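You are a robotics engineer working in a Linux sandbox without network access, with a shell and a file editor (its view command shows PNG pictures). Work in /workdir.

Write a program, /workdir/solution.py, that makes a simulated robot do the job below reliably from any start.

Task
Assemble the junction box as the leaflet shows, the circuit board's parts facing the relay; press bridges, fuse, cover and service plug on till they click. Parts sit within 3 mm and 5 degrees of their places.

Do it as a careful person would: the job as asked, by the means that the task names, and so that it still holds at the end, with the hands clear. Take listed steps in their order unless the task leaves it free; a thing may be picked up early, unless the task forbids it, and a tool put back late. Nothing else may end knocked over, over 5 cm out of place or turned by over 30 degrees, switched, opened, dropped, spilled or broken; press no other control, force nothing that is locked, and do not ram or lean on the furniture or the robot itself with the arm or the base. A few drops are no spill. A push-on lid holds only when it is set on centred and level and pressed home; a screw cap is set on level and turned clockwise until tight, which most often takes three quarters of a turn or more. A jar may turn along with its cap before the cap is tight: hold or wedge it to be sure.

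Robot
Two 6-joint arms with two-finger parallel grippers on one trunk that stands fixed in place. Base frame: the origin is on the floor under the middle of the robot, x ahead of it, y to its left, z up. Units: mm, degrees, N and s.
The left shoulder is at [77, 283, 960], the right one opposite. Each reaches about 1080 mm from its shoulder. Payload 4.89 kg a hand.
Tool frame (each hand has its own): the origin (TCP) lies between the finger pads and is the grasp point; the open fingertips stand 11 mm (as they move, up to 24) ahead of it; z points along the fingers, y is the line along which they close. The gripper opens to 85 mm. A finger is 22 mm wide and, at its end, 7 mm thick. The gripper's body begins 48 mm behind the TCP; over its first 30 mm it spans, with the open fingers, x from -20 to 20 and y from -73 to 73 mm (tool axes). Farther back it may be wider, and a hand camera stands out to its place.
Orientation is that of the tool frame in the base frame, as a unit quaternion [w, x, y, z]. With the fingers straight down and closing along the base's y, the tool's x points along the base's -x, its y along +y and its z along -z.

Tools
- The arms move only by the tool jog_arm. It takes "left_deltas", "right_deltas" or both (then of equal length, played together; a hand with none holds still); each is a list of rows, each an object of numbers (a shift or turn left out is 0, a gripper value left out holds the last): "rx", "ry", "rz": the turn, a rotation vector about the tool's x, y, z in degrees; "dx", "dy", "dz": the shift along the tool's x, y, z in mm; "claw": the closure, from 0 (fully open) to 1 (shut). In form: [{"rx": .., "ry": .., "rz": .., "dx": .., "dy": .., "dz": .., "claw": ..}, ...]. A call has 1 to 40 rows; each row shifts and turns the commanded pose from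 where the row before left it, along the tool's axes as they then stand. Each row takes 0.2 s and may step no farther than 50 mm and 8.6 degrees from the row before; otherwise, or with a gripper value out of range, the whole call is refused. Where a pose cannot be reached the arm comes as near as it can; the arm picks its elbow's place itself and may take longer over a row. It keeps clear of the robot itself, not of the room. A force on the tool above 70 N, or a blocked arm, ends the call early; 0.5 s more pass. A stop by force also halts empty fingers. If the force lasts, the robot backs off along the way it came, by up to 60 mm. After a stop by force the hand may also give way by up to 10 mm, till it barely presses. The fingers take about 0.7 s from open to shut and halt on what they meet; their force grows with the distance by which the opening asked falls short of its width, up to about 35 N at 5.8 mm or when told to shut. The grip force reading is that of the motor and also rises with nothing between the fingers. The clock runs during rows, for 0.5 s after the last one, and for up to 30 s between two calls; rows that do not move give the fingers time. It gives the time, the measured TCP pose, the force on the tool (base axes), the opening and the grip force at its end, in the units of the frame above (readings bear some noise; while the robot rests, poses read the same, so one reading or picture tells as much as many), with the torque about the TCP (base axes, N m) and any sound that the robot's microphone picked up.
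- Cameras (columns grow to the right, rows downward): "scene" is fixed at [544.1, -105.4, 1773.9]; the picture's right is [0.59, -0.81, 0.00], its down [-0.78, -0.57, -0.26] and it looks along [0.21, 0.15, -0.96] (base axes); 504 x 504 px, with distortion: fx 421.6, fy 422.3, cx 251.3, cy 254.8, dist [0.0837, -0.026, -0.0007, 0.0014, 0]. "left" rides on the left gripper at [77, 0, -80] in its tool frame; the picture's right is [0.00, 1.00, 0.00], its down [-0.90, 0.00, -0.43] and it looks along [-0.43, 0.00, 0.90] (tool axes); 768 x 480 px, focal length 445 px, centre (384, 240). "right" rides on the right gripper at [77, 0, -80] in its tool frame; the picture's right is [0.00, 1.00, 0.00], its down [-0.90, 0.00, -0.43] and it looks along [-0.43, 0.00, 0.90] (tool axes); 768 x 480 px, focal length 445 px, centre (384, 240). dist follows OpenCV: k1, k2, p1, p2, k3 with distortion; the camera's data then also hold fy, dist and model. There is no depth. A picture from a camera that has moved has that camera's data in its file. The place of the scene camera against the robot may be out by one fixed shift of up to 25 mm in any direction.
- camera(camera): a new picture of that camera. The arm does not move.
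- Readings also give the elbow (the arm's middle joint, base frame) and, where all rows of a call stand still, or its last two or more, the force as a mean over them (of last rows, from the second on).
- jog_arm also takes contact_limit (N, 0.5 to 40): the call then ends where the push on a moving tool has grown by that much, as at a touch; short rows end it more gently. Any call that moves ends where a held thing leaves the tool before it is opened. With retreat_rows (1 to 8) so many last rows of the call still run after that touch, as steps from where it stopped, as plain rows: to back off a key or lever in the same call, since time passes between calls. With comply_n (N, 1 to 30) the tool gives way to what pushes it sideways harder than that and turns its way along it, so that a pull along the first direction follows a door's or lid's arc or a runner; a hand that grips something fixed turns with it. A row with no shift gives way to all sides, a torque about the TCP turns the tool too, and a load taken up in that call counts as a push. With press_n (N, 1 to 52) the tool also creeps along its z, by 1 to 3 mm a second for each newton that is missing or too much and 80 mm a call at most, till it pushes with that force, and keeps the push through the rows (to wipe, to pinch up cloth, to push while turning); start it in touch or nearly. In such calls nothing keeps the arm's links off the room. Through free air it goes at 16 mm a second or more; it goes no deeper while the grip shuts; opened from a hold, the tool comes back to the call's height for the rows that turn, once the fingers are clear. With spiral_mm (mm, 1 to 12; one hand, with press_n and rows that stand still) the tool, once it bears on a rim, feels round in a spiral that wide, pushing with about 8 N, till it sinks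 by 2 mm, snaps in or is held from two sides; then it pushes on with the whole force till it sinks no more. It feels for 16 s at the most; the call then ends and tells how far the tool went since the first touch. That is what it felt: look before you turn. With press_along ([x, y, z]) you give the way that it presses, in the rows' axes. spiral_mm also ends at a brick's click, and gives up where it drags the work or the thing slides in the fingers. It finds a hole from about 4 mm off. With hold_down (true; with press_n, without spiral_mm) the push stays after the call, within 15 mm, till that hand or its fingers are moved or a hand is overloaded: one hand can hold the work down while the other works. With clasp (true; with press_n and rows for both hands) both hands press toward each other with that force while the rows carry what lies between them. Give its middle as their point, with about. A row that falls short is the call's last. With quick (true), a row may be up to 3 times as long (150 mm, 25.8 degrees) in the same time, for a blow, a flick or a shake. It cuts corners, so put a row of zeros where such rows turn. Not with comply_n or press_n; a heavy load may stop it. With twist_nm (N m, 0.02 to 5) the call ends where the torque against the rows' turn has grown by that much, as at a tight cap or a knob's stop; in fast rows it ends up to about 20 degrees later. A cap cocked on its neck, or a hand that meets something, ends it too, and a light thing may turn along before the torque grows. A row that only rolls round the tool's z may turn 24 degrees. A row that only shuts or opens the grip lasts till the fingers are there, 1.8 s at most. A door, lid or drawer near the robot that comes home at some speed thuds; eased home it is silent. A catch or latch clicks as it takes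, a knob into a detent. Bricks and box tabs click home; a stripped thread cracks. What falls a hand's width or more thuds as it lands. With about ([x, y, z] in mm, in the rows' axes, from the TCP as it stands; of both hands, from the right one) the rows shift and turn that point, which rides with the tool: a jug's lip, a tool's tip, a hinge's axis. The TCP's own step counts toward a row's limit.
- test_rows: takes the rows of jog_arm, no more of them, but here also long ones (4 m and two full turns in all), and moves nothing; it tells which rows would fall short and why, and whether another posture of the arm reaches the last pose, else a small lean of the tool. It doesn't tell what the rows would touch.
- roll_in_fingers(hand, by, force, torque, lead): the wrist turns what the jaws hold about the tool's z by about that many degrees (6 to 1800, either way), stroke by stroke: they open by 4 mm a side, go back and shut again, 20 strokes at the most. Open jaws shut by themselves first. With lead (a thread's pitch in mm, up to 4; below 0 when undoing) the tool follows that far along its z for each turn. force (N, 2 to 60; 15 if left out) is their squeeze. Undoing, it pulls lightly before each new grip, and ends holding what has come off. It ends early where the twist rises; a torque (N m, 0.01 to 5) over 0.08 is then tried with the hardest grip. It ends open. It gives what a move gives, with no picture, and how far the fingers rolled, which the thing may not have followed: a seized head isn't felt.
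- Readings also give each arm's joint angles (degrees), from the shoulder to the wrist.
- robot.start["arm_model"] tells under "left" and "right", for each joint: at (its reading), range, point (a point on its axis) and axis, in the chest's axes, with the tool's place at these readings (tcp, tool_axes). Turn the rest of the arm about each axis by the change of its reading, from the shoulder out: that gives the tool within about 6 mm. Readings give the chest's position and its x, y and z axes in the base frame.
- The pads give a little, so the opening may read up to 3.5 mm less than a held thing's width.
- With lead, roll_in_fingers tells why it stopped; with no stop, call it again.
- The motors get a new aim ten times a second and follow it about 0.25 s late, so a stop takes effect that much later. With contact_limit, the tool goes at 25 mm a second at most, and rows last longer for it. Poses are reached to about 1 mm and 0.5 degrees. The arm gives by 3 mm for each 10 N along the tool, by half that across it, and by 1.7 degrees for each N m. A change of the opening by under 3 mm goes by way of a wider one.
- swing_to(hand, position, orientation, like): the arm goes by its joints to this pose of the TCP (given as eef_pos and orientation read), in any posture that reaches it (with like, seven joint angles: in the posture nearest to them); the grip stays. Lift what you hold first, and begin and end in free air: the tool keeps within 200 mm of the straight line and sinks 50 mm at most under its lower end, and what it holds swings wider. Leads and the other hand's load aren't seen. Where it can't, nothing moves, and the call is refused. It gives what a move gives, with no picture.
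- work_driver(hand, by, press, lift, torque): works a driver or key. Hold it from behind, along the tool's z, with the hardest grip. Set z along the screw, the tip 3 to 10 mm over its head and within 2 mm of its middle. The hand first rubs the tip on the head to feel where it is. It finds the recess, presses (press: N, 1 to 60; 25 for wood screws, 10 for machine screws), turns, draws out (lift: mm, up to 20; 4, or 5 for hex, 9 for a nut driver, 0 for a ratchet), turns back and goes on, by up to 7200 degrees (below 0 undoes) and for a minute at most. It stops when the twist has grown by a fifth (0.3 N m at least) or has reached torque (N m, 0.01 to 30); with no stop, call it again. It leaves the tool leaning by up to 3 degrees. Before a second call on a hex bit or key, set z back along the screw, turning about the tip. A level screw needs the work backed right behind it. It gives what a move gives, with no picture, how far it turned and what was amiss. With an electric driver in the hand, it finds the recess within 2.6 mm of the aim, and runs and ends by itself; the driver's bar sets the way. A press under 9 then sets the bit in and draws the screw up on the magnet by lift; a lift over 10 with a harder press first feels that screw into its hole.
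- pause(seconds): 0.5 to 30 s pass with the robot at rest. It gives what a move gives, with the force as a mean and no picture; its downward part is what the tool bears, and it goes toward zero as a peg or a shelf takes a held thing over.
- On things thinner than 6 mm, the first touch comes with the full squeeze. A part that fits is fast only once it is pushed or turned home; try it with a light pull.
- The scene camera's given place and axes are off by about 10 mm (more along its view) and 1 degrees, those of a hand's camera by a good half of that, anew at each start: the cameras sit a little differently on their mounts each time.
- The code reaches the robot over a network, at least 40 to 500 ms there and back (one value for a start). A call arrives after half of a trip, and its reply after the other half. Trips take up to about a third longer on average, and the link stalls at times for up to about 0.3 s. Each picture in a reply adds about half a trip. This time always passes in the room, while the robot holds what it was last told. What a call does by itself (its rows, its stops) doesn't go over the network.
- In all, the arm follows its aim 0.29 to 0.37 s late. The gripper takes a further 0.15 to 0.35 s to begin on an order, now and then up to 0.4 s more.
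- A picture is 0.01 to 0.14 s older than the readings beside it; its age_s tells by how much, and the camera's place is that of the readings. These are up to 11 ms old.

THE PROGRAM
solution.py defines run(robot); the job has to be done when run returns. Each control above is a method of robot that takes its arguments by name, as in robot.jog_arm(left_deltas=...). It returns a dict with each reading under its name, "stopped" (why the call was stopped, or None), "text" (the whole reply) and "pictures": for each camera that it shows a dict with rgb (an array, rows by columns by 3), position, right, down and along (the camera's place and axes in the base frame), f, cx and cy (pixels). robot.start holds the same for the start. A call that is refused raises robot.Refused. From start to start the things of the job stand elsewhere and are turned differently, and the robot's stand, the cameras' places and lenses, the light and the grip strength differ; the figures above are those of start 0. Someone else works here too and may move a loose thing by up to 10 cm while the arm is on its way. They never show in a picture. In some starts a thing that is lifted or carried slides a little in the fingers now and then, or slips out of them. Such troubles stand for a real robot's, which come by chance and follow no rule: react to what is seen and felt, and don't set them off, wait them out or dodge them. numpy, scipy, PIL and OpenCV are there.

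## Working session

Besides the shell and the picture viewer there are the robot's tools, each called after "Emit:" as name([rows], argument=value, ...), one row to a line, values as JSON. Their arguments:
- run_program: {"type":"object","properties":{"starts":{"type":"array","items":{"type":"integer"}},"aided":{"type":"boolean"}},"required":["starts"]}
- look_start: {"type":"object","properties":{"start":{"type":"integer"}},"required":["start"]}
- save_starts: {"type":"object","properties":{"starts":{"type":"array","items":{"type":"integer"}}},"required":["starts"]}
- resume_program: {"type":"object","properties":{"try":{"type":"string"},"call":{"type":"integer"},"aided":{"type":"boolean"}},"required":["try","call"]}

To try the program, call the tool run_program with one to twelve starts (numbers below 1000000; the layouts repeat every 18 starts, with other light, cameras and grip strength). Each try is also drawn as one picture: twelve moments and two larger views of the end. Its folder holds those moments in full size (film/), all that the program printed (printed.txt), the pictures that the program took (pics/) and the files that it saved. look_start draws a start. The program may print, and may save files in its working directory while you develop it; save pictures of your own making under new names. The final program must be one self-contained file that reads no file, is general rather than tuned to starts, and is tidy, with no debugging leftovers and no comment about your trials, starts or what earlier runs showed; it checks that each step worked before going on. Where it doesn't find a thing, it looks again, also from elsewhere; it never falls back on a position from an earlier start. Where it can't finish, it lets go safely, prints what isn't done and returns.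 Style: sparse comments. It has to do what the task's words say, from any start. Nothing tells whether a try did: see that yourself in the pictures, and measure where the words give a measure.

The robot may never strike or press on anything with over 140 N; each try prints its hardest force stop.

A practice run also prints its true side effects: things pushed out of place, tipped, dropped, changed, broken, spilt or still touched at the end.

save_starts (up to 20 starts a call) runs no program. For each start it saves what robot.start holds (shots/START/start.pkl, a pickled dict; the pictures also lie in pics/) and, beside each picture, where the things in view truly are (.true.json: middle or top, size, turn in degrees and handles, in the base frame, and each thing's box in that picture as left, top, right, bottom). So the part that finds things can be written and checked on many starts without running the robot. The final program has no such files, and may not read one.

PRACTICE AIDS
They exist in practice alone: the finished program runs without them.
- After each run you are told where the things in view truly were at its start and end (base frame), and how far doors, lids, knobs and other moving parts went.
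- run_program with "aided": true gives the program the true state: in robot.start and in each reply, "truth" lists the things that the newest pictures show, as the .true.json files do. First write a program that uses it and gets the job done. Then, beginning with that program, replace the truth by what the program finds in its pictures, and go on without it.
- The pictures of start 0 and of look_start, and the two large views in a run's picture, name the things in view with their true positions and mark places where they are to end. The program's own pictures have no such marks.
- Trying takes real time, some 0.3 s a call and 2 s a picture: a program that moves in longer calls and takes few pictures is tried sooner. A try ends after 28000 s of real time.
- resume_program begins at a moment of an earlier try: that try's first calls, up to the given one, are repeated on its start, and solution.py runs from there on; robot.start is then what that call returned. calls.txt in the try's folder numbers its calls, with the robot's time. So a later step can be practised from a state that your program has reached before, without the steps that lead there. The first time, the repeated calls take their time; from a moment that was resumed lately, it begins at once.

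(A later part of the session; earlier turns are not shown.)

```bash
cd /workdir && cat dev/lg.sh; ls runs/031_start112 | head; grep -nE 'CHAOS|made out|TROUBLE|slipped' runs/031_start112/log.txt | cut -c1-250 | head -50; echo; grep -nE 'CHAOS|made out|TROUBLE|seated circuit' runs/031_start113/log.txt | cut -c1-250
```

```text
#!/bin/bash
# lg.sh RUN.start [from-regex] [lines]
r=${1%%.*}; s=${1##*.}
sed -n "/${2:-calibration}/,\$p" /workdir/runs/$(printf %03d $r)_start$s/log.txt | cut -c1-190 | awk '/maybe/{n++; if(n>'${M:-0}') next} !/maybe/{n=0} {print}' | grep -v "${X:-measured}" | tr -s ' ' | sed -E 's/ \[look ([0-9]+) at ([0-9.]+)\]/#\1/' | sed ':a;N;$!ba;s/\(#[0-9]*\)\n/\1 /g' | head -${3:-60}
calls.txt
checks.pkl
film
film.png
log.txt
meta.pkl
pics
printed.txt
solution.py
104:TROUBLE the bridge is not where it was
123:   made out (array([739.69, -46.86, 749.58]), array([ 739.5,  -46.6,  739.9, -145.8,   -0.1,   -2.2]), 0.86) TRUE [([910.0, -188.0, 749.0], 108.0, 0), ([741.0, -47.0, 749.0], -146.0, 0)]
141:   made out (array([739.99, -47.46, 749.82]), array([740.1, -47.6, 740.1,  34.2,  -0.4,  -1.1]), 0.91) TRUE [([910.0, -188.0, 749.0], 108.0, 0), ([741.0, -47.0, 749.0], -146.0, 0)]
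156:TROUBLE the bridge slipped out
179:   made out (array([793.08, 118.88, 768.63]), array([793. , 118.8, 758.9,  73.7,   0.4,   0.4]), 0.97) TRUE [([910.0, -188.0, 749.0], 108.0, 0), ([794.0, 118.0, 769.0], -106.0, 0)]
226:TROUBLE the fuse is not where it was
245:   made out (array([809.12, -91.41, 754.98]), array([809.1, -91.3, 740. , 108.8,  -0.3,  -0.1]), 0.85) TRUE [([810.0, -92.0, 755.0], 109.0, 0)]
281:   made out (array([809.14, -91.15, 776.06]), array([ 816.5, -104.2,  775.8,  -74.7,  -89.1,   14.1]), 0.84) TRUE [([810.0, -91.0, 776.0], 37.0, 90)]
408:TROUBLE the cover slipped out
419:   made out (array([725.63, 370.65, 787.67]), array([725.6, 369.3, 744.2, -94.9,  -1.7,   0. ]), 0.96) TRUE [([726.0, 370.0, 788.0], -95.0, 2)]
477:CHAOS service plug [  -9.6    0.3  118.  -179.8    0.1   -0. ]
478:TROUBLE dropped on purpose
499:   made out (array([996.86, 116.95, 757.88]), array([972.5, 120.8, 753.2,  81.1,  -0.1,  79.3]), 0.57) TRUE [([998.0, 116.0, 758.0], 80.0, 78)]
517:   made out (array([996.9 , 116.39, 757.58]), array([972.7, 120.2, 752.3,  81.1,  -0.8,  77.7]), 0.93) TRUE [([998.0, 116.0, 758.0], 80.0, 78)]
518:TROUBLE the service plug can't be gripped where it lies
537:   made out (array([996.72, 116.57, 757.52]), array([972.6, 120.6, 752.3, -99.6,  -0.3, -77.9]), 0.48) TRUE [([998.0, 116.0, 758.0], 80.0, 78)]
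555:   made out (array([996.94, 116.26, 757.64]), array([972.8, 120.1, 752.3, -98.8,   1. , -77.8]), 0.92) TRUE [([998.0, 116.0, 758.0], 80.0, 78)]
556:TROUBLE the service plug can't be gripped where it lies
589:   made out None TRUE [([998.0, 116.0, 758.0], 80.0, 78)]
614:   made out (array([996.84, 116.64, 757.7 ]), array([ 972.7,  120.8,  752.4, -100. ,   -0.5,  -77.8]), 0.42) TRUE [([998.0, 116.0, 758.0], 80.0, 78)]
632:   made out (array([996.7 , 116.42, 757.79]), array([972.5, 120.3, 752.6, -98.9,   1. , -78. ]), 0.93) TRUE [([998.0, 116.0, 758.0], 80.0, 78)]
633:TROUBLE the service plug can't be gripped where it lies
654:   made out (array([996.8 , 116.59, 757.46]), array([972.6, 120.6, 752.5,  80.6,  -0.6,  78.5]), 0.47) TRUE [([998.0, 116.0, 758.0], 80.0, 78)]
672:   made out (array([996.99, 116.37, 757.58]), array([972.8, 120.2, 752.3,  81.3,  -1.1,  77.8]), 0.93) TRUE [([998.0, 116.0, 758.0], 80.0, 78)]
673:TROUBLE the service plug can't be gripped where it lies
718:   made out None TRUE [([998.0, 116.0, 758.0], 80.0, 78)]
767:   made out None TRUE [([998.0, 116.0, 758.0], 80.0, 78)]
768:TROUBLE no service plug was found
791:   made out (array([996.62, 116.95, 757.88]), array([972.3, 120.7, 753.1, -98.7,   0.7, -78.9]), 0.55) TRUE [([998.0, 116.0, 758.0], 80.0, 78)]
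809:   made out (array([997.01, 116.3 , 757.55]), array([972.8, 120.1, 752.2, -98.7,   1. , -77.7]), 0.92) TRUE [([998.0, 116.0, 758.0], 80.0, 78)]
810:TROUBLE the service plug can't be gripped where it lies
855:   made out None TRUE [([998.0, 116.0, 758.0], 80.0, 78)]
904:   made out None TRUE [([998.0, 116.0, 758.0], 80.0, 78)]
905:TROUBLE no service plug was found
928:   made out (array([996.53, 116.95, 758.37]), array([972.2, 120.7, 753.7,  81.3,  -0.7,  79.2]), 0.55) TRUE [([998.0, 116.0, 758.0], 80.0, 78)]
946:   made out (array([996.77, 116.49, 757.67]), array([972.6, 120.4, 752.5,  81.1,  -1.2,  78.2]), 0.92) TRUE [([998.0, 116.0, 758.0], 80.0, 78)]
947:TROUBLE the service plug can't be gripped where it lies
992:   made out None TRUE [([998.0, 116.0, 758.0], 80.0, 78)]
1017:   made out (array([996.98, 116.52, 757.45]), array([972.8, 120.6, 752.4,  80.3,  -0.1,  78.3]), 0.44) TRUE [([998.0, 116.0, 758.0], 80.0, 78)]
1035:   made out (array([996.86, 116.33, 757.4 ]), array([972.7, 120.2, 752.1,  81.1,  -0.8,  77.9]), 0.92) TRUE [([998.0, 116.0, 758.0], 80.0, 78)]
1036:TROUBLE the service plug can't be gripped where it lies
1081:   made out None TRUE [([998.0, 116.0, 758.0], 80.0, 78)]
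1106:   made out (array([996.91, 116.57, 757.29]), array([972.7, 120.6, 752.1,  80.5,  -0.2,  78.1]), 0.43) TRUE [([998.0, 116.0, 758.0], 80.0, 78)]
1124:   made out (array([996.76, 116.44, 757.6 ]), array([972.6, 120.4, 752.4,  81. ,  -0.9,  77.9]), 0.92) TRUE [([998.0, 116.0, 758.0], 80.0, 78)]
1125:TROUBLE the service plug can't be gripped where it lies
1146:   made out (array([996.73, 116.57, 757.54]), array([972.6, 120.6, 752.3, -99.5,  -0.1, -77.8]), 0.44) TRUE [([998.0, 116.0, 758.0], 80.0, 78)]
1164:   made out (array([996.73, 116.49, 757.72]), array([972.5, 120.3, 752.7, -98.8,   1. , -78.3]), 0.9) TRUE [([998.0, 116.0, 758.0], 80.0, 78)]
1165:TROUBLE the service plug can't be gripped where it lies
1186:   made out (array([996.7 , 116.62, 757.56]), array([972.6, 120.7, 752.3,  80.4,   0.4,  77.8]), 0.43) TRUE [([998.0, 116.0, 758.0], 80.0, 78)]
1204:   made out (array([996.62, 116.27, 757.72]), array([972.4, 120.2, 752.5,  80.9,  -0.7,  78. ]), 0.91) TRUE [([998.0, 116.0, 758.0], 80.0, 78)]

192:   seated circuit board [-0.3  0.9  0.2 -0.1  0.   3.3] 0.76 TRUE [ 1.1  0.  -1.3] tilt 2
196:   seated circuit board [-0.3  0.9  0.2 -0.1  0.   3.2] 0.77 TRUE [ 1.2 -0.  -1.3] tilt 2
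217:CHAOS cover [-103.1    8.2   86.     1.4   -0.1    0.2]
218:TROUBLE dropped on purpose
229:   made out (array([700.74, 154.67, 814.75]), array([700.9, 143.6, 772.7, -89.5, -14.7,   0. ]), 0.84) TRUE [([701.0, 154.0, 814.0], -90.0, 15)]
247:   seated circuit board [  0.4  -2.2   0.4  -0.1   0.1 -11.2] 0.68 TRUE [ 5.7 -2.  -0.3] tilt 9
251:   seated circuit board [  0.4  -2.2   0.4   0.   -0.  -11.4] 0.63 TRUE [ 5.9 -2.2 -0.3] tilt 9
255:   seated circuit board [ -0.7  -2.2   0.2  -0.   -0.  -11.2] 0.65 TRUE [ 5.7 -2.2 -0.3] tilt 9
257:TROUBLE the circuit board is not in its seat
278:   made out (array([705.5 ,  46.68, 773.96]), array([703.8,  47. , 746.4, -93.1,   0.5, -10. ]), 0.6) TRUE [([706.0, 45.0, 776.0], -93.0, 9)]
280:TROUBLE the circuit board can't be gripped where it lies
301:   made out (array([705.  ,  46.54, 774.57]), array([704. ,  47.5, 747. , -93.1,   1.8,  -8.6]), 0.72) TRUE [([706.0, 45.0, 776.0], -93.0, 9)]
303:TROUBLE the circuit board can't be gripped where it lies
324:   made out (array([704.9 ,  46.32, 775.43]), array([704.5,  47.3, 747.8, -92.6,   1.9,  -7.3]), 0.66) TRUE [([706.0, 45.0, 776.0], -93.0, 9)]
346:   seated circuit board [-0.5  0.7  0.2 -0.1 -0.   2.4] 0.72 TRUE [ 0.9 -0.2 -1.3] tilt 1
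350:   seated circuit board [-0.5  0.7  0.2 -0.1  0.   2.4] 0.73 TRUE [ 0.8  0.  -1.3] tilt 1
390:CHAOS service plug [-134.3  -37.3   98.9   37.3    0.1    0.1]
391:TROUBLE dropped on purpose
398:   made out None TRUE [([788.0, 402.0, 762.0], 6.0, 74)]
423:   made out (array([787.82, 403.64, 763.  ]), array([811.8, 406.1, 756.2,   4.4, -74.2,   1.3]), 0.95) TRUE [([788.0, 402.0, 762.0], 6.0, 74)]
451:TROUBLE the service plug slipped out
472:   made out (array([783.56, 310.13, 765.52]), array([783.5, 310. , 740.5, -31.2,  -0.1,  -0.2]), 1.03) TRUE [([783.0, 309.0, 765.0], -31.0, 0)]
485:TROUBLE the service plug slipped out
504:   made out (array([806.87, 277.98, 760.44]), array([ 799.1,  258.6,  774.3,  -22. ,    0.3, -123.7]), 0.89) TRUE [([807.0, 277.0, 760.0], -22.0, 124)]
538:   made out (array([774.73, 298.29, 758.26]), array([752.3, 288.5, 752.8, 113.8,  -0.6,  77.3]), 0.94) TRUE [([775.0, 297.0, 758.0], -67.0, 78)]
```

```bash
cd /workdir && cat src/1_shapes.py; sed -n 640,686p src/2_vision.py
```

```text
"""Assembles the junction box: finds each part in the pictures, seats it and checks the seat."""
from collections import Counter
from dataclasses import dataclass
from functools import cache, cached_property
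from itertools import islice, product

import cv2
import numpy as np
from numpy.linalg import inv, norm
from scipy.ndimage import gaussian_filter
from scipy.optimize import least_squares
from scipy.sparse import coo_matrix
from scipy.sparse.csgraph import dijkstra
from scipy.spatial.distance import cdist
from scipy.spatial.transform import Rotation


class Trouble(Exception):
    """A step did not work and has to be begun again."""


# ---------------------------------------------------------------- poses (4 x 4, mm and degrees)

UP = np.array([0.0, 0.0, 1.0])


def pose(x=0.0, y=0.0, z=0.0, yaw=0.0, pitch=0.0, roll=0.0):
    T = np.eye(4)
    T[:3, :3] = Rotation.from_euler("ZYX", [yaw, pitch, roll], degrees=True).as_matrix()
    T[:3, 3] = x, y, z
    return T


def screw(values):
    """The pose of a shift (first three values) and a rotation vector (last three)."""
    T = np.eye(4)
    T[:3, :3] = Rotation.from_rotvec(values[3:], degrees=True).as_matrix()
    T[:3, 3] = values[:3]
    return T


def turn_of(T):
    return Rotation.from_matrix(T[:3, :3]).as_rotvec(degrees=True)


def yaw_of(T):
    return np.degrees(np.arctan2(T[1, 0] - T[0, 1], T[0, 0] + T[1, 1]))


def shifted(T, x=0.0, y=0.0, z=0.0):
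    T = T.copy()
    T[:3, 3] += x, y, z
    return T


def apply(T, points):
    return np.asarray(points, float) @ T[:3, :3].T + T[:3, 3]


def ride(poses, points):
    """The points, moved by each of many poses."""
    return points @ poses[:, :3, :3].transpose(0, 2, 1) + poses[:, None, :3, 3]


def unit(vectors):
    return vectors / norm(vectors, axis=-1, keepdims=True)


def apart(A, B):
    return norm(A[:3, 3] - B[:3, 3]), norm(turn_of(inv(A) @ B))


def wrap(angle):
    return (angle + 180) % 360 - 180


# ---------------------------------------------------------------- shapes

CORNERS = np.array(list(product((0.0, 1.0), repeat=3)))
# The way in which red, green and blue change from the surroundings into a box.
TINTS = {"dark": (-.58, -.58, -.58), "light": (.58, .58, .58), "cream": (.6, .58, .55), "warm": (.7, 0, -.7),
         "blue": (-.85, -.35, .4), "green": (-.7, .3, -.4), "any": (0, 0, 0), None: (np.nan,) * 3}


def box(x, y, length, width, foot, top, tint=None, bevel=0.0):
    """A box of a shape; one with no tint only hides and blocks."""
    return [x - length / 2, y - width / 2, foot, x + length / 2, y + width / 2, top, bevel, *TINTS[tint]]


def corners(boxes):
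    return boxes[:, None, :3] + CORNERS * (boxes[:, None, 3:6] - boxes[:, None, :3])


def distance(boxes, points):
    """From each point to the nearest box, below zero inside it."""
    out = np.maximum(boxes[:, :3] - points[:, None], points[:, None] - boxes[:, 3:6])
    return (norm(np.maximum(out, 0), axis=2) + np.minimum(out.max(2), 0)).min(1)


def crossed(boxes, points, eye, skip=0.3):
    """Which boxes stand between each point and the eye."""
    way = eye - points
    way = (way / norm(way, axis=1, keepdims=True))[:, None] + 1e-9
    a = (boxes[:, :3] + 0.05 - points[:, None]) / way
    b = (boxes[:, 3:6] - 0.05 - points[:, None]) / way
    return np.maximum(a, b).min(2) > np.maximum(np.minimum(a, b).max(2), skip)


@dataclass(eq=False)
class Kind:
    name: str
    colour: str
    boxes: np.ndarray
    outline: int = 9        # so many of the first boxes show the colour
    symmetric: bool = True
    grips: tuple = ()       # (turn of the closing line from y, width, y, foot and top of the faces to hold)

    def __post_init__(self):
        self.boxes = np.array(self.boxes, float)
        self.points = corners(self.boxes).reshape(-1, 3)
        self.size = np.ptp(self.points, axis=0)
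        self.middle = (self.points.min(0) + self.points.max(0)) / 2
        self.radius = norm(self.points - self.middle, axis=1).max()

    @cached_property
    def skin(self):
        """Points spread over the surface."""
        points = np.array([p for b in self.boxes for p in product(*(np.linspace(b[k], b[k + 3], int((b[k + 3] - b[k]) / 22 + 2))
                                                                    for k in range(3)))])
        return points[distance(self.boxes, points) > -0.1]

    @cached_property
    def patches(self):
        """Middles and outward areas of patches of the coloured surface and of its light marks, and which are marks."""
        found = []
        for (k, b), axis, side in product(enumerate(self.boxes), range(3), (0, 1)):
            mark = k >= self.outline and (b[7:] == TINTS["light"]).all()
            if mark or k < self.outline:
                size, counts = b[3:6] - b[:3], np.ceil((b[3:6] - b[:3]) / (self.radius / 3.5)).astype(int)
                shares = [[side] if j == axis else (np.arange(counts[j]) + 0.5) / counts[j] for j in range(3)]
                area = np.eye(3)[axis] * (2 * side - 1) * np.prod(np.delete(size / counts, axis))
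                found += [[*b[:3] + share * size, *area, mark] for share in product(*shares) if norm(area) > 5]
        found = np.array(found)
        found = found[distance(self.boxes, found[:, :3] + 0.04 * unit(found[:, 3:6])) > 0]
        return found[:, :3], found[:, 3:6], found[:, 6].astype(int)


SIDES = (1, -1)
CONTACTOR = Kind("contactor", "black", [box(0, 0, 44, 36, 0, 41.6, "dark", .6)]
                 + [box(12 * s, 0, 6, 6, 41.6, 53, "light", 2.9) for s in SIDES]
                 + [box(0, 18.05 * s, 36.2, .1, 18.9, 37.2, "light") for s in SIDES],
                 outline=1, grips=((0, 36, 0, 17, 41), (90, 44, 0, 17, 41)))
BRIDGE = Kind("bridge", "orange", [box(0, 0, 51, 15.8, 0, 11, "warm", .3), box(0, 0, 50.8, 15.8, 11, 19.4, "warm", 1.2)],
              grips=((0, 16, 0, 3, 19), (90, 51, 0, 3, 19)))
FUSE = Kind("fuse", "white", [box(0, 0, 39, 21.7, 0, 30, "any", .6), box(0, 0, 72, 4, 9.5, 21, "any"), box(0, 0, 35.6, 21, 29.9, 30, "cream")],
            outline=1, grips=((0, 22, 0, 7, 30), (90, 72, 0, 6, 21)))
RESISTOR = Kind("resistor", "gold", [box(0, 0, 50, 17.8, 0, 25.2, "warm", .6), box(0, 0, 48.5, 15.4, 25.2, 28, "warm")],
                grips=((0, 18, 0, 15, 26), (90, 50, 0, 15, 26)))
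RELAY = Kind("relay", "blue", [box(0, 0, 29.8, 23.9, 0, 34, "blue", .6)], grips=((0, 24, 0, 15, 34), (90, 30, 0, 15, 34)))
BOARD = Kind("circuit board", "green", [box(0, 0, 69.8, 1.6, 0, 54.9, "green"), box(-16, -3.85, 22, 6.1, 20.3, 31, "light", .4),
                                        box(14, -1.6, 16, 1.6, 21, 36)],
             outline=1, symmetric=False, grips=((0, 1.6, 0, 38, 55),))
BARE_BOARD = Kind("bare board", "green", BOARD.boxes[:1])
PLUG = Kind("service plug", "orange", [box(0, 0, 31, 25.5, 0, 28.5, "warm", .3), box(0, 0, 47.8, 37.9, 28.5, 32.4, "warm", .6),
                                       box(0, 0, 39.8, 13.9, 32.4, 50.1, "warm", 1.5)],
            grips=((0, 14, 0, 34.5, 50), (90, 40, 0, 34.5, 50)))
COVER = Kind("cover", "yellow", [box(82, -12, 50, 30, 69, 69.1, "warm"), box(0, -12, 59.7, 11.7, 69, 86.9, "any", 1.5)]
             + [box(0, 76.3 * s, 246, 3.4, 66, 69, "dark") for s in SIDES]
             + [box(121.3 * s, 0, 3.4, 156, 66, 69, "dark") for s in SIDES] + [box(0, 0, 238, 148, 63, 66)]
             + [box(0, 76.3 * s, 246, 3.4, 0, 66) for s in SIDES] + [box(121.3 * s, 0, 3.4, 156, 0, 66) for s in SIDES],
             outline=1, symmetric=False, grips=((0, 12, -12, 71.5, 87),))
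BASE = Kind("base", "grey", [box(0, 0, 250, 160, 0, 8), box(0, 0, 238, 148, 8, 19.9), box(0, 35, 72, 30, 20, 49.6, "dark", .5),
                             box(0, 35, 18.2, 12.4, 49.6, 69, "warm", 1.5)]
            + [box(-70 + 29.6 * s, -44, 11.5, 11.3, 20, 41.8, "warm") for s in SIDES]
            + [box(-70 + 38 * s, -44, 4, 11, 20, 41.8) for s in SIDES]
            + [box(28 * s, 35, 6, 6, 49.6, 61, "light", 2.9) for s in SIDES], outline=3, symmetric=False)
HOLDER = Kind("board holder", "navy", [box(0, 0, 90, 35.8, 0, 16, "blue", .6), box(0, 0, 70, 3, 16, 59)])
EMPTY_HOLDER = Kind("empty holder", "navy", HOLDER.boxes[:1])
LEAFLET = Kind("leaflet", "white", [box(0, 15 + 15 * k, 420, 30, 0 if k == 0 else 30 * k - 30, 30 * k + 30) for k in range(9)]
               + [box(0, 96, 420, 193, 0, 5)], symmetric=False)
# Middles of the white lettering on the base: K1, K2, F1, K3, R1.
LETTERS = np.array([[-75.67, 62.9, 20], [74.75, 63, 20], [-70.63, -63.85, 20], [7.77, -63.95, 20], [74.24, -63.9, 20]])


@dataclass(eq=False)
class Thing:
    kind: Kind
    T: np.ndarray
    score: float = 0.0
    blur: float = 0.0       # how far off the pose may be
    views: tuple = ()       # pictures that show it as it lies now

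    @property
    def middle(self):
        return apply(self.T, self.kind.middle)


@dataclass(eq=False)
class Seat:
    name: str
    kind: Kind
    T: np.ndarray           # on the base
    entry: float            # the height over the seat at which the part is first guided
    clicks: bool = False


SEATS = (Seat("contactor K1", CONTACTOR, pose(-75, 35, 8), 12), Seat("contactor K2", CONTACTOR, pose(75, 35, 8), 12),
         Seat("bridge at K1", BRIDGE, pose(-45.5, 35, 49.6), 11.5, True), Seat("bridge at K2", BRIDGE, pose(45.5, 35, 49.6), 11.5, True),
         Seat("fuse", FUSE, pose(-70, -44, 20), 12.5, True),
         Seat("resistor", RESISTOR, pose(75, -44, 8), 12), Seat("relay", RELAY, pose(8, -44, 8), 12),
         Seat("circuit board", BOARD, pose(0, -5, 8), 12),
         Seat("cover", COVER, pose(0, 0, 8), 12, True), Seat("service plug", PLUG, pose(0, 35, 49.6), 27.5, True))
        tips = np.vstack([angle * np.eye(3) for angle in (0, 10, -10, 25, -25, 45, -45)])
        turns = T[:3, :3] @ Rotation.from_rotvec(tips, degrees=True).as_matrix()
        heights = ride(self.placed(turns, apply(T, self.middle)), self.middle[None])[:, 0, 2]
        return heights[0] - heights.min()

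    def flat(self, T):
        """The nearest pose in which the part lies on a face."""
        axis = T[:3, abs(T[2, :3]).argmax()]
        turn = Rotation.align_vectors([UP], [axis * np.sign(axis[2])])[0].as_matrix() @ T[:3, :3]
        return self.placed(turn[None], apply(T, self.middle))[0]

    def climb(self, poses, spreads, chance):
        for spread in spreads:
            steps = spread * chance.normal(size=(len(poses), 20, 6)) * (chance.random((len(poses), 20, 6)) < np.linspace(0, 1, 20)[:, None])
            turns = Rotation.from_rotvec(2.5 * steps[..., 3:].reshape(-1, 3), degrees=True).as_matrix() @ np.repeat(poses[:, :3, :3], 20, 0)
            tries = self.placed(turns, (ride(poses, self.middle[None]) + steps[..., :3]).reshape(-1, 3))
            poses = tries[self.rate(tries, 1 + spread)[0].reshape(-1, 20).argmax(1) + 20 * np.arange(len(poses))]
        return poses[np.argsort(-self.rate(poses, 1)[0])]

    def rough_poses(self):
        """Climbs from random poses, and again from each quarter turn of the best, since boxes look alike from all sides."""
        chance, count, quarters = np.random.default_rng(0), 12000, Rotation.create_group("O").as_matrix()
        turns = Rotation.from_quat(chance.normal(size=(count, 4)) * np.tile([[0, 0, 1, 1], [.1, .1, 1, 1], [0, 0, 1, 1], [1, 1, 1, 1]], (count // 4, 1))).as_matrix()
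        turns[2::4] = turns[2::4] @ chance.choice(quarters, count // 4)
        poses = self.placed(turns, chance.choice(self.places, count, p=self.mass / self.mass.sum()))
        poses = self.climb(poses[np.argsort(-self.rate(poses, 5)[0])[:70]], np.geomspace(5, 1, 9), chance)[:3]
        poses = self.placed((poses[:, None, :3, :3] @ quarters).reshape(-1, 3, 3), np.repeat(ride(poses, self.middle[None])[:, 0], 24, 0))
        return self.climb(poses, np.geomspace(3, 0.5, 7), chance)

    def best(self, guesses):
        """The likeliest pose, by colour, by edges and by what can bear it."""
        kind, poses, found = self.kind, [], []
        for T in (T for rough in self.rough_poses() for T in (rough, self.flat(rough))):
            twins = [T, T @ pose(yaw=180)] if kind.symmetric else [T]
            if len(poses) < 12 and all(max(apart(twin, other)) > 12 for twin in twins for other in poses):
                poses.append(T)
        area = self.rate(poses[0][None], 1)[1][0]
        others = [(thing.kind.boxes, thing.T) for thing in self.known if thing.kind is not COVER]
        for k, T in enumerate([*guesses, *poses]):
            for freedom in (2.0, 1.0):
                T, share = fit(self.views, kind, T, T @ pose(*self.middle), [freedom] * 3 + [freedom * 100 / (kind.radius + 10)] * 3, others)
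            gap = abs(self.depths(ride(T[None], kind.skin)).max())
            unlikely = (np.clip(gap - 1, 0, 5) + np.clip(self.wobble(T) - 0.5, 0, 2)) * (k >= len(guesses))
            cover = self.rate(T[None], 1)[0][0] / area
            found.append(Thing(kind, T, (share + cover) / 2 - 0.02 * unlikely + 0.04 * T[2, 2]))
            log("      maybe", found[-1].middle.round(1), brief(T)[3:], "share", share, "cover", cover, "gap", gap, "score", found[-1].score)  #D
        return max(found, key=lambda thing: thing.score)
```

```bash
cd /workdir && sed -n 200,320p runs/031_start112/log.txt | grep -v maybe | cut -c1-220
```

```text
   seated bridge at K1 [-0.1 -0.  -0.2 -0.2  0.1 -0. ] 0.58 TRUE [ 0.8 -0.7  0.5] tilt 0
bridge at K2 right grip 8 direct [ 909.5 -188.4  740.2  107.7    0.     0. ]
      [look 66 at 580.8]
   measured [ 909.5 -188.6  740.2  107.8    0.     0. ] share 1.0 moved [-0.  0.  0.  0.  0.  0.]
   measured [ 909.5 -188.6  740.2  107.8    0.     0. ] share 1.0 moved [-0.  0.  0.  0.  0.  0.]
      [look 67 at 587.3]
   measured [ 909.3 -188.3  740.2  107.6    0.     0. ] share 0.9 moved [ 0.3  0.1  0.  -0.1  0.   0. ]
   measured [ 909.4 -188.4  740.2  107.7    0.     0. ] share 0.92 moved [ 0.2  0.   0.  -0.1  0.   0. ]
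   gap 16.1 force [ 1.   0.1 -0.4] off [ 0.3  0.5 -0.2  0.1 -0.1 -0.1]
      [look 68 at 591.9]
   lifted None 16.1 [ 0.8  0.2 -0.2]
      [look 69 at 594.6]
   hold 0.0 0.97 [0.97] TRUE [ 1.7  0.5 -0.2] tilt 0
      [look 70 at 608.4]
   hold 0.5 0.3 [0.28] TRUE [ 1.   0.1 -0.2] tilt 0
   hover base [ 0.7 -0.3  0.   0.   0.   0. ] 3
   down [-0.8 -0.3 -0.2  0.1  0.2  0. ] [ 2.3 -1.5  0.5] 16.1 16 (right hand): the force on the tool c snap
      [look 71 at 628.7]
   base [-0.5 -0.2  0.  -0.   0.   0. ] 3
   seated bridge at K2 [-0.1 -0.3 -0.   0.3  0.  -0.4] 0.73 TRUE [ 0.2 -0.7  0.5] tilt 0
fuse left grip 0 direct [809.4 -92.2 740.2 109.2   0.    0. ]
      [look 72 at 636.1]
   measured [ 813.  -102.   740.2  109.     0.     0. ] share 0.61 moved [-0. -0.  0.  0.  0.  0.]
   measured [ 813.  -102.   740.2  109.     0.     0. ] share 0.61 moved [-0. -0.  0.  0.  0.  0.]
      [look 73 at 642.1]
   measured [ 813.  -101.6  740.2  109.     0.     0. ] share 0.46 moved [ 0.4 -0.1  0.  -0.   0.   0. ]
TROUBLE the fuse is not where it was
      [look 74 at 653.1]
   base [-0.1 -0.2  0.  -0.1  0.   0. ] 3
      [look 75 at 656.6]
      [look 76 at 668.7]
      [look 77 at 673.1]
      [look 78 at 683.8]
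   made out (array([809.12, -91.41, 754.98]), array([809.1, -91.3, 740. , 108.8,  -0.3,  -0.1]), 0.85) TRUE [([810.0, -92.0, 755.0], 109.0, 0)]
      [look 79 at 696.4]
   way up [0.38 0.4 ]
fuse right grip 84 staged [809.1 -91.5 770.  108.8  -0.3 179.9]
      [look 80 at 701.7]
   measured [809.  -91.8 770.1 108.8  -0.2 179.8] share 0.97 moved [-0.3 -0.2 -0.2 -0.  -0.1 -0.1]
   measured [809.  -91.8 770.3 108.8  -0.  179.3] share 0.92 moved [-0.3 -0.2 -0.3  0.  -0.2 -0.6]
      [look 81 at 708.2]
   measured [809.  -91.9 770.7 108.8   0.4 179.2] share 0.99 moved [-0.1 -0.  -0.4 -0.1 -0.4 -0.1]
   measured [809.  -91.8 770.3 108.8   0.1 179.2] share 0.92 moved [ 0.  -0.  -0.  -0.  -0.1 -0.1]
   gap 21.7 force [0.5 0.8 0.6] off [ 0.6 -0.1 -0.6 -0.1 -0.   0.3]
      [look 82 at 714.5]
   lifted None 21.7 [ 0.3 -0.5 -1.4]
      [look 83 at 717.1]
   hold 0.0 0.8 [0.8] TRUE [ 0.6  0.  -0.6] tilt 0
      [look 84 at 722.7]
   hold 0.0 0.87 [0.87] TRUE [0.2 0.4 0.1] tilt 90
   set down [ 1.  -0.3  0.   0.1  0.1 -0.1]
      [look 85 at 737.7]
   base [ 0.5  0.6  0.  -0.   0.   0. ] 3
      [look 86 at 741.2]
      [look 87 at 747.9]
      [look 88 at 752.3]
      [look 89 at 759.0]
   made out (array([809.14, -91.15, 776.06]), array([ 816.5, -104.2,  775.8,  -74.7,  -89.1,   14.1]), 0.84) TRUE [([810.0, -91.0, 776.0], 37.0, 90)]
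      [look 90 at 771.1]
   way up [0.47 0.4 ]
fuse left grip 32 staged [ 816.5 -104.2  775.8  -74.7  -89.1   14.1]
      [look 91 at 782.1]
   measured [ 816.8 -103.7  775.6  -54.   -88.7   -6.7] share 0.89 moved [-0.3  0.5  0.3  0.4  0.5 -0. ]
   measured [ 816.7 -104.3  775.8  -62.1  -89.4    1.1] share 0.78 moved [-0.1  0.1 -0.1  0.2 -0.2 -0.4]
      [look 92 at 789.0]
   measured [ 816.9 -104.2  775.1  -58.2  -88.6   -2.5] share 0.71 moved [-0.7  0.2 -0.1  0.1  0.8  0.3]
   measured [ 816.6 -104.2  775.5  -55.3  -88.8   -6. ] share 0.76 moved [-0.2  0.   0.1  0.1  0.5 -0.1]
   gap 22.2 force [-0.4 -0.4  0.1] off [-0.1  0.2 -0.3 -0.  -0.1 -0.2]
      [look 93 at 794.7]
   lifted None 22.2 [-0.1  0.5 -0.4]
      [look 94 at 797.3]
   hold 0.5 0.73 [0.64] TRUE [1.2 0.5 0.3] tilt 90
      [look 95 at 803.4]
   hold -0.5 0.6 [0.59] TRUE [-0.   0.2 -0.4] tilt 1
   set down [-0.3 -0.3 -0.3  0.2  0.2  0.1]
fuse left grip 0 direct [ 810.   -90.   740.2 -150.9    0.     0. ]
      [look 96 at 816.8]
   measured [ 809.2  -89.3  740.2 -150.9    0.     0. ] share 0.9 moved [ 0.3 -1.   0.  -0.   0.   0. ]
   measured [ 809.2  -89.3  740.2 -150.9    0.     0. ] share 0.9 moved [ 0.3 -1.   0.  -0.   0.   0. ]
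      [look 97 at 822.5]
   measured [ 809.6  -89.1  740.2 -150.9    0.     0. ] share 0.71 moved [-0.4 -0.   0.  -0.   0.   0. ]
   measured [ 808.9  -89.5  740.2 -150.9    0.     0. ] share 0.86 moved [ 0.4 -0.   0.  -0.   0.   0. ]
   gap 22.0 force [-0.3  0.3 -0.1] off [-0.6  0.1  0.3  0.1 -0.1 -0.2]
      [look 98 at 827.1]
   lifted None 22.0 [-0.2  0.4 -1. ]
      [look 99 at 829.7]
   hold 0.0 0.77 [0.77] TRUE [1.4 0.2 0.1] tilt 0
      [look 100 at 843.9]
   hold 0.0 0.71 [0.71] TRUE [ 1.2  1.  -0.5] tilt 0
   hover base None 0
   down [ 1.   0.8  5.7 -0.3 -0.1  0.1] [-0.4 -0.2  0.3] 22.0 17 (left hand): the force on the tool ch None
      [look 101 at 849.8]
   hold 0.0 0.69 [0.69] TRUE [ 0.3  0.1 -0.3] tilt 0
   press 20 [ 0.6  1.1  0.  -0.1 -0.1  0.2] [ 1.9 -3.3  0. ] 22.0 13 (left hand): the force on the tool ch snap
      [look 102 at 866.0]
   base [-1.1 -0.4  0.   0.1  0.   0. ] 3
   seated fuse [-0.1  0.5  0.2 -0.1 -0.   0.1] 0.96 TRUE [ 1.9 -0.8 -0.2] tilt 0
```

```bash
cd /workdir && grep -n "MARKS" src/*.py; sed -n '/^MARKS/,/^def board_way/p' src/2_vision.py | head -80; grep -h "way up" runs/*/log.txt | sort | uniq -c | sort -rn | head -40; ls runs/031_start112/pics | sed -n 1,200p | grep -n "079\|090" 
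```

```text
src/2_vision.py:494:MARKS = {RELAY: ((1, 0, -1), ((9, 27.5, 32.5), (6, 19.5, 25))), RESISTOR: ((-1, 0, .6), ((15.5, 15.5, 20.5),)),
src/2_vision.py:500:    (hue, bars), (length, width), height = MARKS[kind], kind.boxes[0, 3:5], kind.size[2]
src/5_job.py:185:        if kind in MARKS:
MARKS = {RELAY: ((1, 0, -1), ((9, 27.5, 32.5), (6, 19.5, 25))), RESISTOR: ((-1, 0, .6), ((15.5, 15.5, 20.5),)),
         FUSE: ((1, -1, 0), ((9.2, 17, 22.5), (7, 9.5, 14.5))), BRIDGE: ((1, -1, 0), ((25, 12.3, 19),))}


def right_way_up(views, kind, T, others):
    """Of a pose and its upturned twin, the one that the marks agree with."""
    (hue, bars), (length, width), height = MARKS[kind], kind.boxes[0, 3:5], kind.size[2]
    x, z = (a.ravel() for a in np.meshgrid(np.arange(3 - length, length - 3, 0.5), np.arange(2.5, height - 2.5, 0.5)))
    twins, scores = (T, T @ pose(z=height, roll=180)), np.zeros((2, 3))
    for (k, twin), view, side in product(enumerate(twins), views, SIDES):
        points = apply(twin, np.c_[x, 0 * x + side * width, z])
        facing = unit(view.eye - points[0]) @ twin[:3, 1] * side
        if facing > 0.2 and (seen := view.sees(points, others=others)).mean() > 0.8:
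            shade = (np.log(view.sample(view.rgb, view.project(points)[0][None])[0] + 4) @ hue)[seen]
            for j, shift in enumerate((-0.75, 0, 0.75)):
                ink = np.any([(abs(x) < half) & (foot < z + shift) & (z + shift < top) for half, foot, top in bars], 0)
                scores[k, j] += facing ** 2 * np.corrcoef(shade, ink[seen])[0, 1]
    log("   way up", scores.max(1))  #D
    return twins[scores.max(1).argmax()]


# ---------------------------------------------------------------- parts that lie anyhow

def make_out_cover(views, others):
    """The cover in any attitude, from the corners of its label and then from its rim."""
    label, centre, quads = np.array([[-25.0, -15, 0], [-25, 15, 0], [25, 15, 0], [25, -15, 0]]), pose(82, -12, 69), []
    for view in views:
        mask = cv2.morphologyEx(np.uint8(view.mask("yellow")), cv2.MORPH_OPEN, np.ones((2, 2), np.uint8))
        for hull in map(cv2.convexHull, cv2.findContours(mask, cv2.RETR_EXTERNAL, cv2.CHAIN_APPROX_SIMPLE)[0]):
            quad = cv2.approxPolyDP(hull, 0.04 * cv2.arcLength(hull, True), True)[:, 0] - 0.5
            if len(quad) == 4 and cv2.contourArea(hull) > 500:
                quads.append((view, quad))

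    def misses(x, T):
        due = [view.project(apply(T @ screw(x), label))[0] for view, _ in quads]
        return np.ravel([quad - pixels[cdist(quad, pixels).argmin(1)] for (_, quad), pixels in zip(quads, due)])

    poses, found = [], []
    for (view, quad), first in product(quads, range(2)):
        _, turn, shift = cv2.solvePnP(label, (np.roll(quad, first, 0) - view.centre) / view.focal, np.eye(3), None, flags=cv2.SOLVEPNP_SQPNP)
        T = view.T @ screw(np.r_[shift.ravel(), np.degrees(turn.ravel())])
        result = least_squares(misses, np.zeros(6), args=[T], loss="cauchy", f_scale=3)
        poses.append((result.cost, T @ screw(result.x) @ pose(roll=180 * (T[2, 2] < 0))))
    for (_, T), turn in product(sorted(poses, key=lambda option: option[0])[:2], (0, 180)):
        T = T @ pose(yaw=turn) @ inv(centre)
        for freedom in (1.5, 0.6, 0.3):
            T, share = fit(views, COVER, T, T @ centre, [freedom] * 6, others)
        found.append(Thing(COVER, T, share))
        log("      maybe", brief(T), share)  #D
    return max((thing for thing in found if thing.score > 0.4), key=lambda thing: thing.score, default=None)


def strays(view, kind, floor, known):
    """Two pictures, above 0 where the body and the light marks of a stray part may be, below where they are not."""
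    scale = view.focal / (view.eye[2] - floor)
    mask, grey, light = view.mask(kind.colour), view.mask("black"), view.tones[..., 2]
    around, weight = (cv2.GaussianBlur(image * np.maximum(grey, 0.05), (0, 0), 14 * scale) for image in (light, 1))
    contrast = np.clip((light - around / weight) / 0.5, -1, 1)
    body = 1.6 * mask - 0.6
    if kind in (CONTACTOR, FUSE):
        # The room beyond the bench is as grey as these, and so are the base and glare on the cover, where only contrast tells.
        beyond = cv2.morphologyEx(cv2.medianBlur(grey, 5), cv2.MORPH_OPEN, np.ones((int(90 * scale),) * 2, np.uint8))
        base, cover = (view.fill(hull for thing in known if thing.kind is large for hull in hulls(thing, 2)) for large in (BASE, COVER))
        body = np.where(mask * (base + cover * (light > -0.2)) > 0, -contrast - 0.1 if kind is CONTACTOR else np.clip(2.5 * contrast - 0.6, -0.6, 1),
                        body - mask * cv2.dilate(beyond, np.ones((int(40 * scale),) * 2, np.uint8)))
    signs = np.dstack([body, np.where(grey > 0, contrast, -0.6)]).astype(np.float32)
    for thing in known:
        for hull in hulls(thing, 1.5)[2 * (thing.kind is BASE):] if thing.kind is not COVER else ():
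            covered = view.fill([hull]) > 0
            if covered.any() and mask[covered].mean() > 0.4:
                signs[covered & (mask > 0)] = 0
    return signs * view.open[..., None]


def relief(floor, low, high, known):
    """How high the known things stand between two corners, by the millimetre; all are drawn a little slim."""
    layers = [(hull[:, 2].max(), hull[:, 2].max(), hull) for thing in known for hull in hulls(thing)]
    layers += [(floor + 20, floor + 8, apply(thing.T @ seat.T, corners(seat.kind.boxes)[0])) for thing in known for seat in SEATS
               if thing.kind is BASE and not seat.clicks]
    heights = np.full(np.int32(high - low)[::-1], floor, np.float32)
      1    way up [3.16 1.86]
      1    way up [2.87 1.44]
      1    way up [0.9  0.43]
      1    way up [0.8  0.38]
      1    way up [0.73 0.7 ]
      1    way up [0.7  0.66]
      1    way up [0.69 0.46]
      1    way up [0.57 0.47]
      1    way up [0.47 0.4 ]
      1    way up [0.45 0.46]
      1    way up [0.42 0.39]
      1    way up [0.38 0.4 ]
      1    way up [0.29 0.1 ]
      1    way up [0.28 0.11]
      1    way up [0.2  0.07]
      1    way up [-1.39  3.11]
      1    way up [-0.74  1.21]
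      1    way up [ 2.44 -0.45]
      1    way up [ 1.2  -0.22]
      1    way up [ 1.17 -0.68]
      1    way up [ 0.84 -0.37]
      1    way up [ 0.84 -0.28]
      1    way up [ 0.82 -0.32]
      1    way up [ 0.72 -0.23]
      1    way up [ 0.54 -0.27]
      1    way up [ 0.54 -0.22]
      1    way up [ 0.52 -0.27]
      1    way up [ 0.48 -0.25]
      1    way up [ 0.3  -0.12]
      1    way up [ 0.07 -0.06]
      1    way up [ 0.05 -0.11]
```

```bash
cd /workdir && cat dev/crop.py | head -40; cat dev/devlib.py | head -120; ls runs/031_start112/pics | wc -l; ls runs/031_start112/pics | sed -n '150,165p'; grep -l "way up" runs/*/log.txt | while read f; do grep -B3 -A1 "way up" $f | grep -A1 "way up" | paste - - - | sed "s|^|$f |" | cut -c1-130; done
```

```text
"""crop.py kind RUN.start:idx ... : close crops round the true things of a kind that are off their seats"""
import sys; sys.path.insert(0,'/workdir/dev')
from show import *
def truth(v,name):
    tr=v.meta['truth']; tr=tr['things'] if isinstance(tr,dict) else tr
    return [t for t in tr if name in t['name'] and 'holder' not in t['name']]
def crop(v,c,im=None,half=55,out=256):
    px,d=v.project(np.array(c,float)); s=out/(2*half*v.focal/d)
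    im=draw(v,[],1,.8) if im is None else im
    return cv2.warpAffine(im,np.array([[s,0,out/2-s*px[0]],[0,s,out/2-s*px[1]]]),(out,out),flags=cv2.INTER_CUBIC)
if __name__=='__main__':
    ims=[]
    for a in sys.argv[2:]:
        run,ks=a.split(':')
        for k in ks.split(','):
            v=load(run,int(k)); axis=lambda t:np.linalg.norm(v.project(np.array(t['centre']))[0]-v.centre)
            t=min(truth(v,sys.argv[1]),key=axis); im=crop(v,t['centre']); cv2.putText(im,f'{run}:{k}',(3,14),0,.5,(0,0,255),1); ims.append(im)
    montage(ims,min(len(ims),6))


import pickle as _pk, time as _time
_STATE = {"n": 0, "meta": [], "robot": None, "truth": {}}
np.set_printoptions(suppress=True, linewidth=200, precision=2)


def log(*a):
    print(*[round(float(x), 2) if isinstance(x, (float, np.floating)) else x for x in a], flush=True, file=_STATE.setdefault("log", None) or _STATE.update(log=open("log.txt", "w")) or _STATE["log"])


def brief(T):
    return np.r_[T[:3, 3], Rotation.from_matrix(T[:3, :3]).as_euler("ZYX", degrees=True)].round(1)


def log_things(bench):
    for t in bench.things:
        log("   thing", t.kind.name, brief(t.T), t.score)


def keep(arm, view):
    job = _STATE.get("job")
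    _STATE["meta"].append(dict(side=arm.side, given=view.given, mount=arm.mount, tool=view.tool, gap=arm.gap, focal=view.focal,
                               held=arm.load and (arm.load.kind.name, arm.load.T), clock=arm.readings["clock"],
                               floor=job and job.bench.floor,
                               truth=_STATE["truth"], things=job and [(t.kind.name, t.T, t.score) for t in job.bench.things]))
    log(f"      [look {len(_STATE['meta']) - 1} at {arm.readings['clock']}]")
    _pk.dump(_STATE["meta"], open("meta.pkl", "wb"))


def _truth(kind):
    tr = _STATE["truth"]
    tr = tr["things"] if isinstance(tr, dict) else tr
    return [t for t in tr if kind.name in t["name"] and "holder" not in t["name"]]


def truth_of(kind, near=None):
    c = _truth(kind)
    if near is not None and c:
        t = min(c, key=lambda t: norm(near - t["centre"]))
        return f"TRUE {(t['centre'] - near).round(1)} tilt {t['tilt']}"
    return "TRUE " + str([(t["centre"], t["yaw"], t["tilt"]) for t in c])


def truth_held(arm):
    return truth_of(arm.load.kind, apply(arm.view().tool @ arm.load.T, arm.load.kind.middle))


Arm.force = property(lambda self: np.array(self.readings[self.side + "_ft_force"]))


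_KINDS = {k.name: k for k in (CONTACTOR, BRIDGE, FUSE, RESISTOR, RELAY, BOARD, PLUG, COVER, BASE, HOLDER, EMPTY_HOLDER, LEAFLET)}


def checkpoint(job, name):
    b = job.bench
    pack = lambda t: (t.kind.name, t.T, t.score, t.blur)
    if any(a.load for a in job.arms):
        return
    _STATE.setdefault("checks", []).append(dict(
        name=name, clock=job.arms[0].readings["clock"], looks=len(_STATE["meta"]), outline=b.outline, floor=b.floor, base=pack(b.base), loose=[pack(t) for t in b.loose],
        fitted={s.name: pack(t) for s, t in b.fitted.items()}, out=b.board_is_out, missing=[(k.name, p) for k, p in job.missing],
        arms=[(a.mount, a.camera, a.aim) for a in job.arms], readings={k: v for k, v in job.arms[0].readings.items() if k not in ("pictures", "truth")},
        start={k: v for k, v in _STATE.setdefault("start", job.arms[0].robot.start).items() if k in ("arm_model", "chest position")}))
    _pk.dump(_STATE["checks"], open("checks.pkl", "wb"))


def restore(robot, path, k):
    c = _pk.load(open(path, "rb"))[k]
    pictures = _pk.load(open("/workdir/shots/0/start.pkl", "rb"))["pictures"]
    start = {**c["readings"], **robot.start, **c["start"], "pictures": pictures}

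    class Proxy:
        def __getattr__(self, name):
            return start if name == "start" else getattr(robot, name)
    job = Job(Proxy())
    b = job.bench
    unpack = lambda t: Thing(_KINDS[t[0]], *t[1:])
    b.floor, b.base, b.loose, b.board_is_out = c["floor"], unpack(c["base"]), [unpack(t) for t in c["loose"]], c["out"]
    b.fitted = {s: unpack(c["fitted"][s.name]) for s in SEATS if s.name in c["fitted"]}
    b.outline = c.get('outline', np.array([[510., -570], [1185, -570], [1185, 670], [510, 670]]))
    job.missing = [(_KINDS[n], p) for n, p in c["missing"]]
    for a, (a.mount, a.camera, a.aim) in zip(job.arms, c["arms"]):
        pass
    return job
664
248_left.png
250_left.json
250_left.png
254_left.json
254_left.png
259_left.json
259_left.png
261_left.json
261_left.png
265_right.json
265_right.png
267_right.json
267_right.png
270_right.json
270_right.png
273_right.json
runs/021_start5/log.txt    way up [-1.39  3.11]	bridge at K2 right grip 75 staged [ 709.5 -155.4  748.6   65.3    0.    86.2]	--
runs/021_start5/log.txt    way up [0.57 0.47]	fuse right grip 0 direct [665.7 136.1 776.4 -90.9  39.    2.5]	--
runs/021_start5/log.txt    way up [ 1.2  -0.22]	resistor right grip 25 staged [669.1 -81.8 757.7 109.7 -33.4  37.8]	--
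runs/021_start5/log.txt    way up [ 1.17 -0.68]	relay left grip 124 staged [598.1 -14.6 752.3   4.9   0.9  89.7]	--
runs/021_start5/log.txt    way up [-0.74  1.21]	relay left grip 66 staged [557.8  17.  752.2   4.8   0.4  90.1]	
runs/025_start0/log.txt    way up [0.2  0.07]	resistor left grip 16 direct [922.  -27.6 739.9 140.1   0.    0. ]	
runs/025_start1/log.txt    way up [ 0.54 -0.27]	bridge at K1 right grip 0 direct [ 647.4 -271.4  740.8 -113.7    0.     0. ]	
runs/025_start5/log.txt    way up [0.7  0.66]	fuse left grip 0 direct [534.6 238.5 741.   85.9   0.    0. ]	
runs/026_start10/log.txt    way up [ 2.44 -0.45]	resistor left grip 79 staged [ 574.6 -301.4  749.7   98.7    0.5  -90.7]	
runs/026_start11/log.txt    way up [ 0.72 -0.23]	bridge at K2 right grip 0 direct [657.8  19.4 741.1 163.6   0.    0. ]	
runs/026_start4/log.txt    way up [0.8  0.38]	fuse left grip 66 staged [785.2 -25.9 748.1  96.8 -11.  -44.9]	--
runs/026_start4/log.txt    way up [ 0.05 -0.11]	fuse left grip 0 direct [771.2 -46.8 741.8 -83.8  -1.7 -14. ]	--
runs/026_start4/log.txt    way up [ 0.07 -0.06]	TROUBLE the fuse can't be gripped where it lies	--
runs/026_start4/log.txt    way up [0.9  0.43]	TROUBLE the fuse can't be gripped where it lies	--
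runs/026_start4/log.txt    way up [3.16 1.86]	fuse left grip 124 staged [788.1 -45.8 750.8 -83.8   0.7  87.9]	--
runs/026_start4/log.txt    way up [2.87 1.44]	fuse left grip 66 staged [794.6 -88.9 750.4  95.2  -0.2 -86.6]	
runs/027_start15/log.txt    way up [ 0.82 -0.32]	bridge at K2 right grip 0 direct [ 711.2 -211.3  740.9   36.5    0.     0. ]	--
runs/027_start15/log.txt    way up [ 0.52 -0.27]	bridge at K2 left grip 0 direct [ 729.8 -173.6  740.9   83.5    0.     0. ]	--
runs/027_start15/log.txt    way up [0.29 0.1 ]	resistor right grip 0 direct [ 703.2 -407.5  740.9  -37.1    0.     0. ]	
runs/027_start26/log.txt    way up [0.28 0.11]	resistor right grip 0 direct [ 689.2 -524.1  741.2  -88.     0.     0. ]	
runs/030_start101/log.txt    way up [ 0.54 -0.22]	bridge at K1 right grip 0 direct [ 862.3 -245.7  741.1  -26.7    0.     0. ]	--
runs/030_start101/log.txt    way up [0.42 0.39]	fuse right grip 0 direct [ 732.1 -221.2  741.1  -85.5    0.     0. ]	
runs/030_start103/log.txt    way up [0.73 0.7 ]	fuse right grip 0 direct [ 928.5 -228.4  740.7  143.9    0.     0. ]	
runs/030_start105/log.txt    way up [0.45 0.46]	fuse left grip 84 staged [ 574.8 -222.8  770.4 -107.9    0.1 -179.4]	--
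runs/030_start105/log.txt    way up [0.69 0.46]	fuse left grip 32 staged [ 611.4 -139.4  776.5  -35.3   89.6  102. ]	
runs/030_start106/log.txt    way up [ 0.84 -0.28]	bridge at K1 right grip 0 direct [ 732.8 -292.7  740.6   25.3    0.     0. ]	
runs/030_start110/log.txt    way up [ 0.48 -0.25]	bridge at K2 right grip 0 direct [ 689.5 -118.9  740.8  -91.7    0.     0. ]	
runs/031_start112/log.txt    way up [ 0.84 -0.37]	bridge at K1 left grip 0 direct [739.9 -47.4 740.2  34.2   0.    0. ]	--
runs/031_start112/log.txt    way up [ 0.3  -0.12]	bridge at K1 left grip 8 direct [793.  118.8 758.9  73.7   0.4   0.4]	--
runs/031_start112/log.txt    way up [0.38 0.4 ]	fuse right grip 84 staged [809.1 -91.5 770.  108.8  -0.3 179.9]	--
runs/031_start112/log.txt    way up [0.47 0.4 ]	fuse left grip 32 staged [ 816.5 -104.2  775.8  -74.7  -89.1   14.1]	
```

```bash
cd /workdir && for r in 031_start112 030_start105 030_start101 030_start103 025_start5 021_start5 026_start4; do echo $r; grep -B1 -A1 "way up" runs/$r/log.txt | grep -B2 "^fuse" | grep look; done; sed -n 1,60p dev/show.py
```

```text
031_start112
      [look 79 at 696.4]
      [look 90 at 771.1]
030_start105
      [look 49 at 402.1]
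      [look 60 at 483.1]
030_start101
      [look 59 at 483.4]
030_start103
      [look 73 at 554.9]
025_start5
      [look 53 at 410.4]
021_start5
      [look 31 at 531.9]
026_start4
      [look 64 at 533.5]
      [look 72 at 590.9]
      [look 100 at 807.9]
      [look 111 at 881.3]
"""show.py RUN [o] idx... : montage of looks (o = overlay model)"""
import sys,glob,pickle,os
sys.path.insert(0,os.path.dirname(__file__))
from lib import *
KINDS={k.name:k for k in (CONTACTOR,BRIDGE,FUSE,RESISTOR,RELAY,BOARD,PLUG,COVER,BASE,HOLDER,EMPTY_HOLDER,LEAFLET)}
_c={}
def load(run,k):
    r,_,st=str(run).partition("."); d=glob.glob(f"/workdir/runs/{int(r):03d}_start{st or chr(42)}")[0]
    if d not in _c: _c[d]=(pickle.load(open(d+'/meta.pkl','rb')),[f for f in sorted(glob.glob(d+'/pics/*.png'),key=lambda f:int(os.path.basename(f).split('_')[0])) if not os.path.basename(f).startswith('000')])
    meta,files=_c[d]; m=meta[k]; G=m['given']
    pic=dict(rgb=cv2.imread(files[k+len(files)-len(meta)])[:,:,::-1],right=G[:3,0],down=G[:3,1],along=G[:3,2],position=G[:3,3],f=m['focal'],cx=384,cy=240)
    mount=m['mount']
    if (mount==np.eye(4)).all(): mount=next((x['mount'] for x in meta if x['side']==m['side'] and (x['mount']!=np.eye(4)).any()),mount)
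    C=np.median([inv(x['tool'])@x['given'] for x in meta if x['side']==m['side']],0); v=View(pic,mount); v.tool=G@inv(C); v.gap=m['gap']; v.blockers=[(finger_boxes(m['gap']),v.tool)]; v.meta=m
    v.things=[Thing(KINDS[n],T,s) for n,T,s in m['things'] or []]; v.held=m['held'] and Thing(KINDS[m['held'][0]],m['held'][1])
    return v
def draw(v,things,S=1,gamma=1):
    im=cv2.resize((255*(v.rgb/255)**gamma).astype(np.uint8)[:,:,::-1].copy(),None,fx=S,fy=S,interpolation=cv2.INTER_CUBIC)
    for t,c in things:
        for h in hulls(t):
            px,d=v.project(h)
            if d.min()>15: cv2.polylines(im,[cv2.convexHull((((px+.5)*S-.5)*16).round().astype(np.int32))],True,c,1,cv2.LINE_AA,4)
    return im
def montage(ims,cols,out='/workdir/tmp/a.png'):
    ims=ims+[ims[0]*0]*(-len(ims)%cols)
    cv2.imwrite(out,np.vstack([np.hstack(ims[i:i+cols]) for i in range(0,len(ims),cols)]))
if __name__=='__main__':
    o='o' in sys.argv; z='z' in sys.argv; ims=[]; run=sys.argv[1]
    for a in sys.argv[2:]:
        if a in 'oz': continue
        if ':' in a: run,a=a.split(':')
        v=load(run,int(a)); th=[(t,(0,255,0)) for t in v.things]+([(Thing(v.held.kind,v.tool@v.held.T),(255,0,255))] if v.held else [])
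        im=draw(v,th if o else [],2 if z else 1,.8)
        if z: im=im[300:960,384:1152].copy()
        cv2.putText(im,f'{run}:{a}',(5,22),0,.7,(0,0,255),2); ims.append(im)
    montage(ims,2 if len(ims)<=6 else 3)
```

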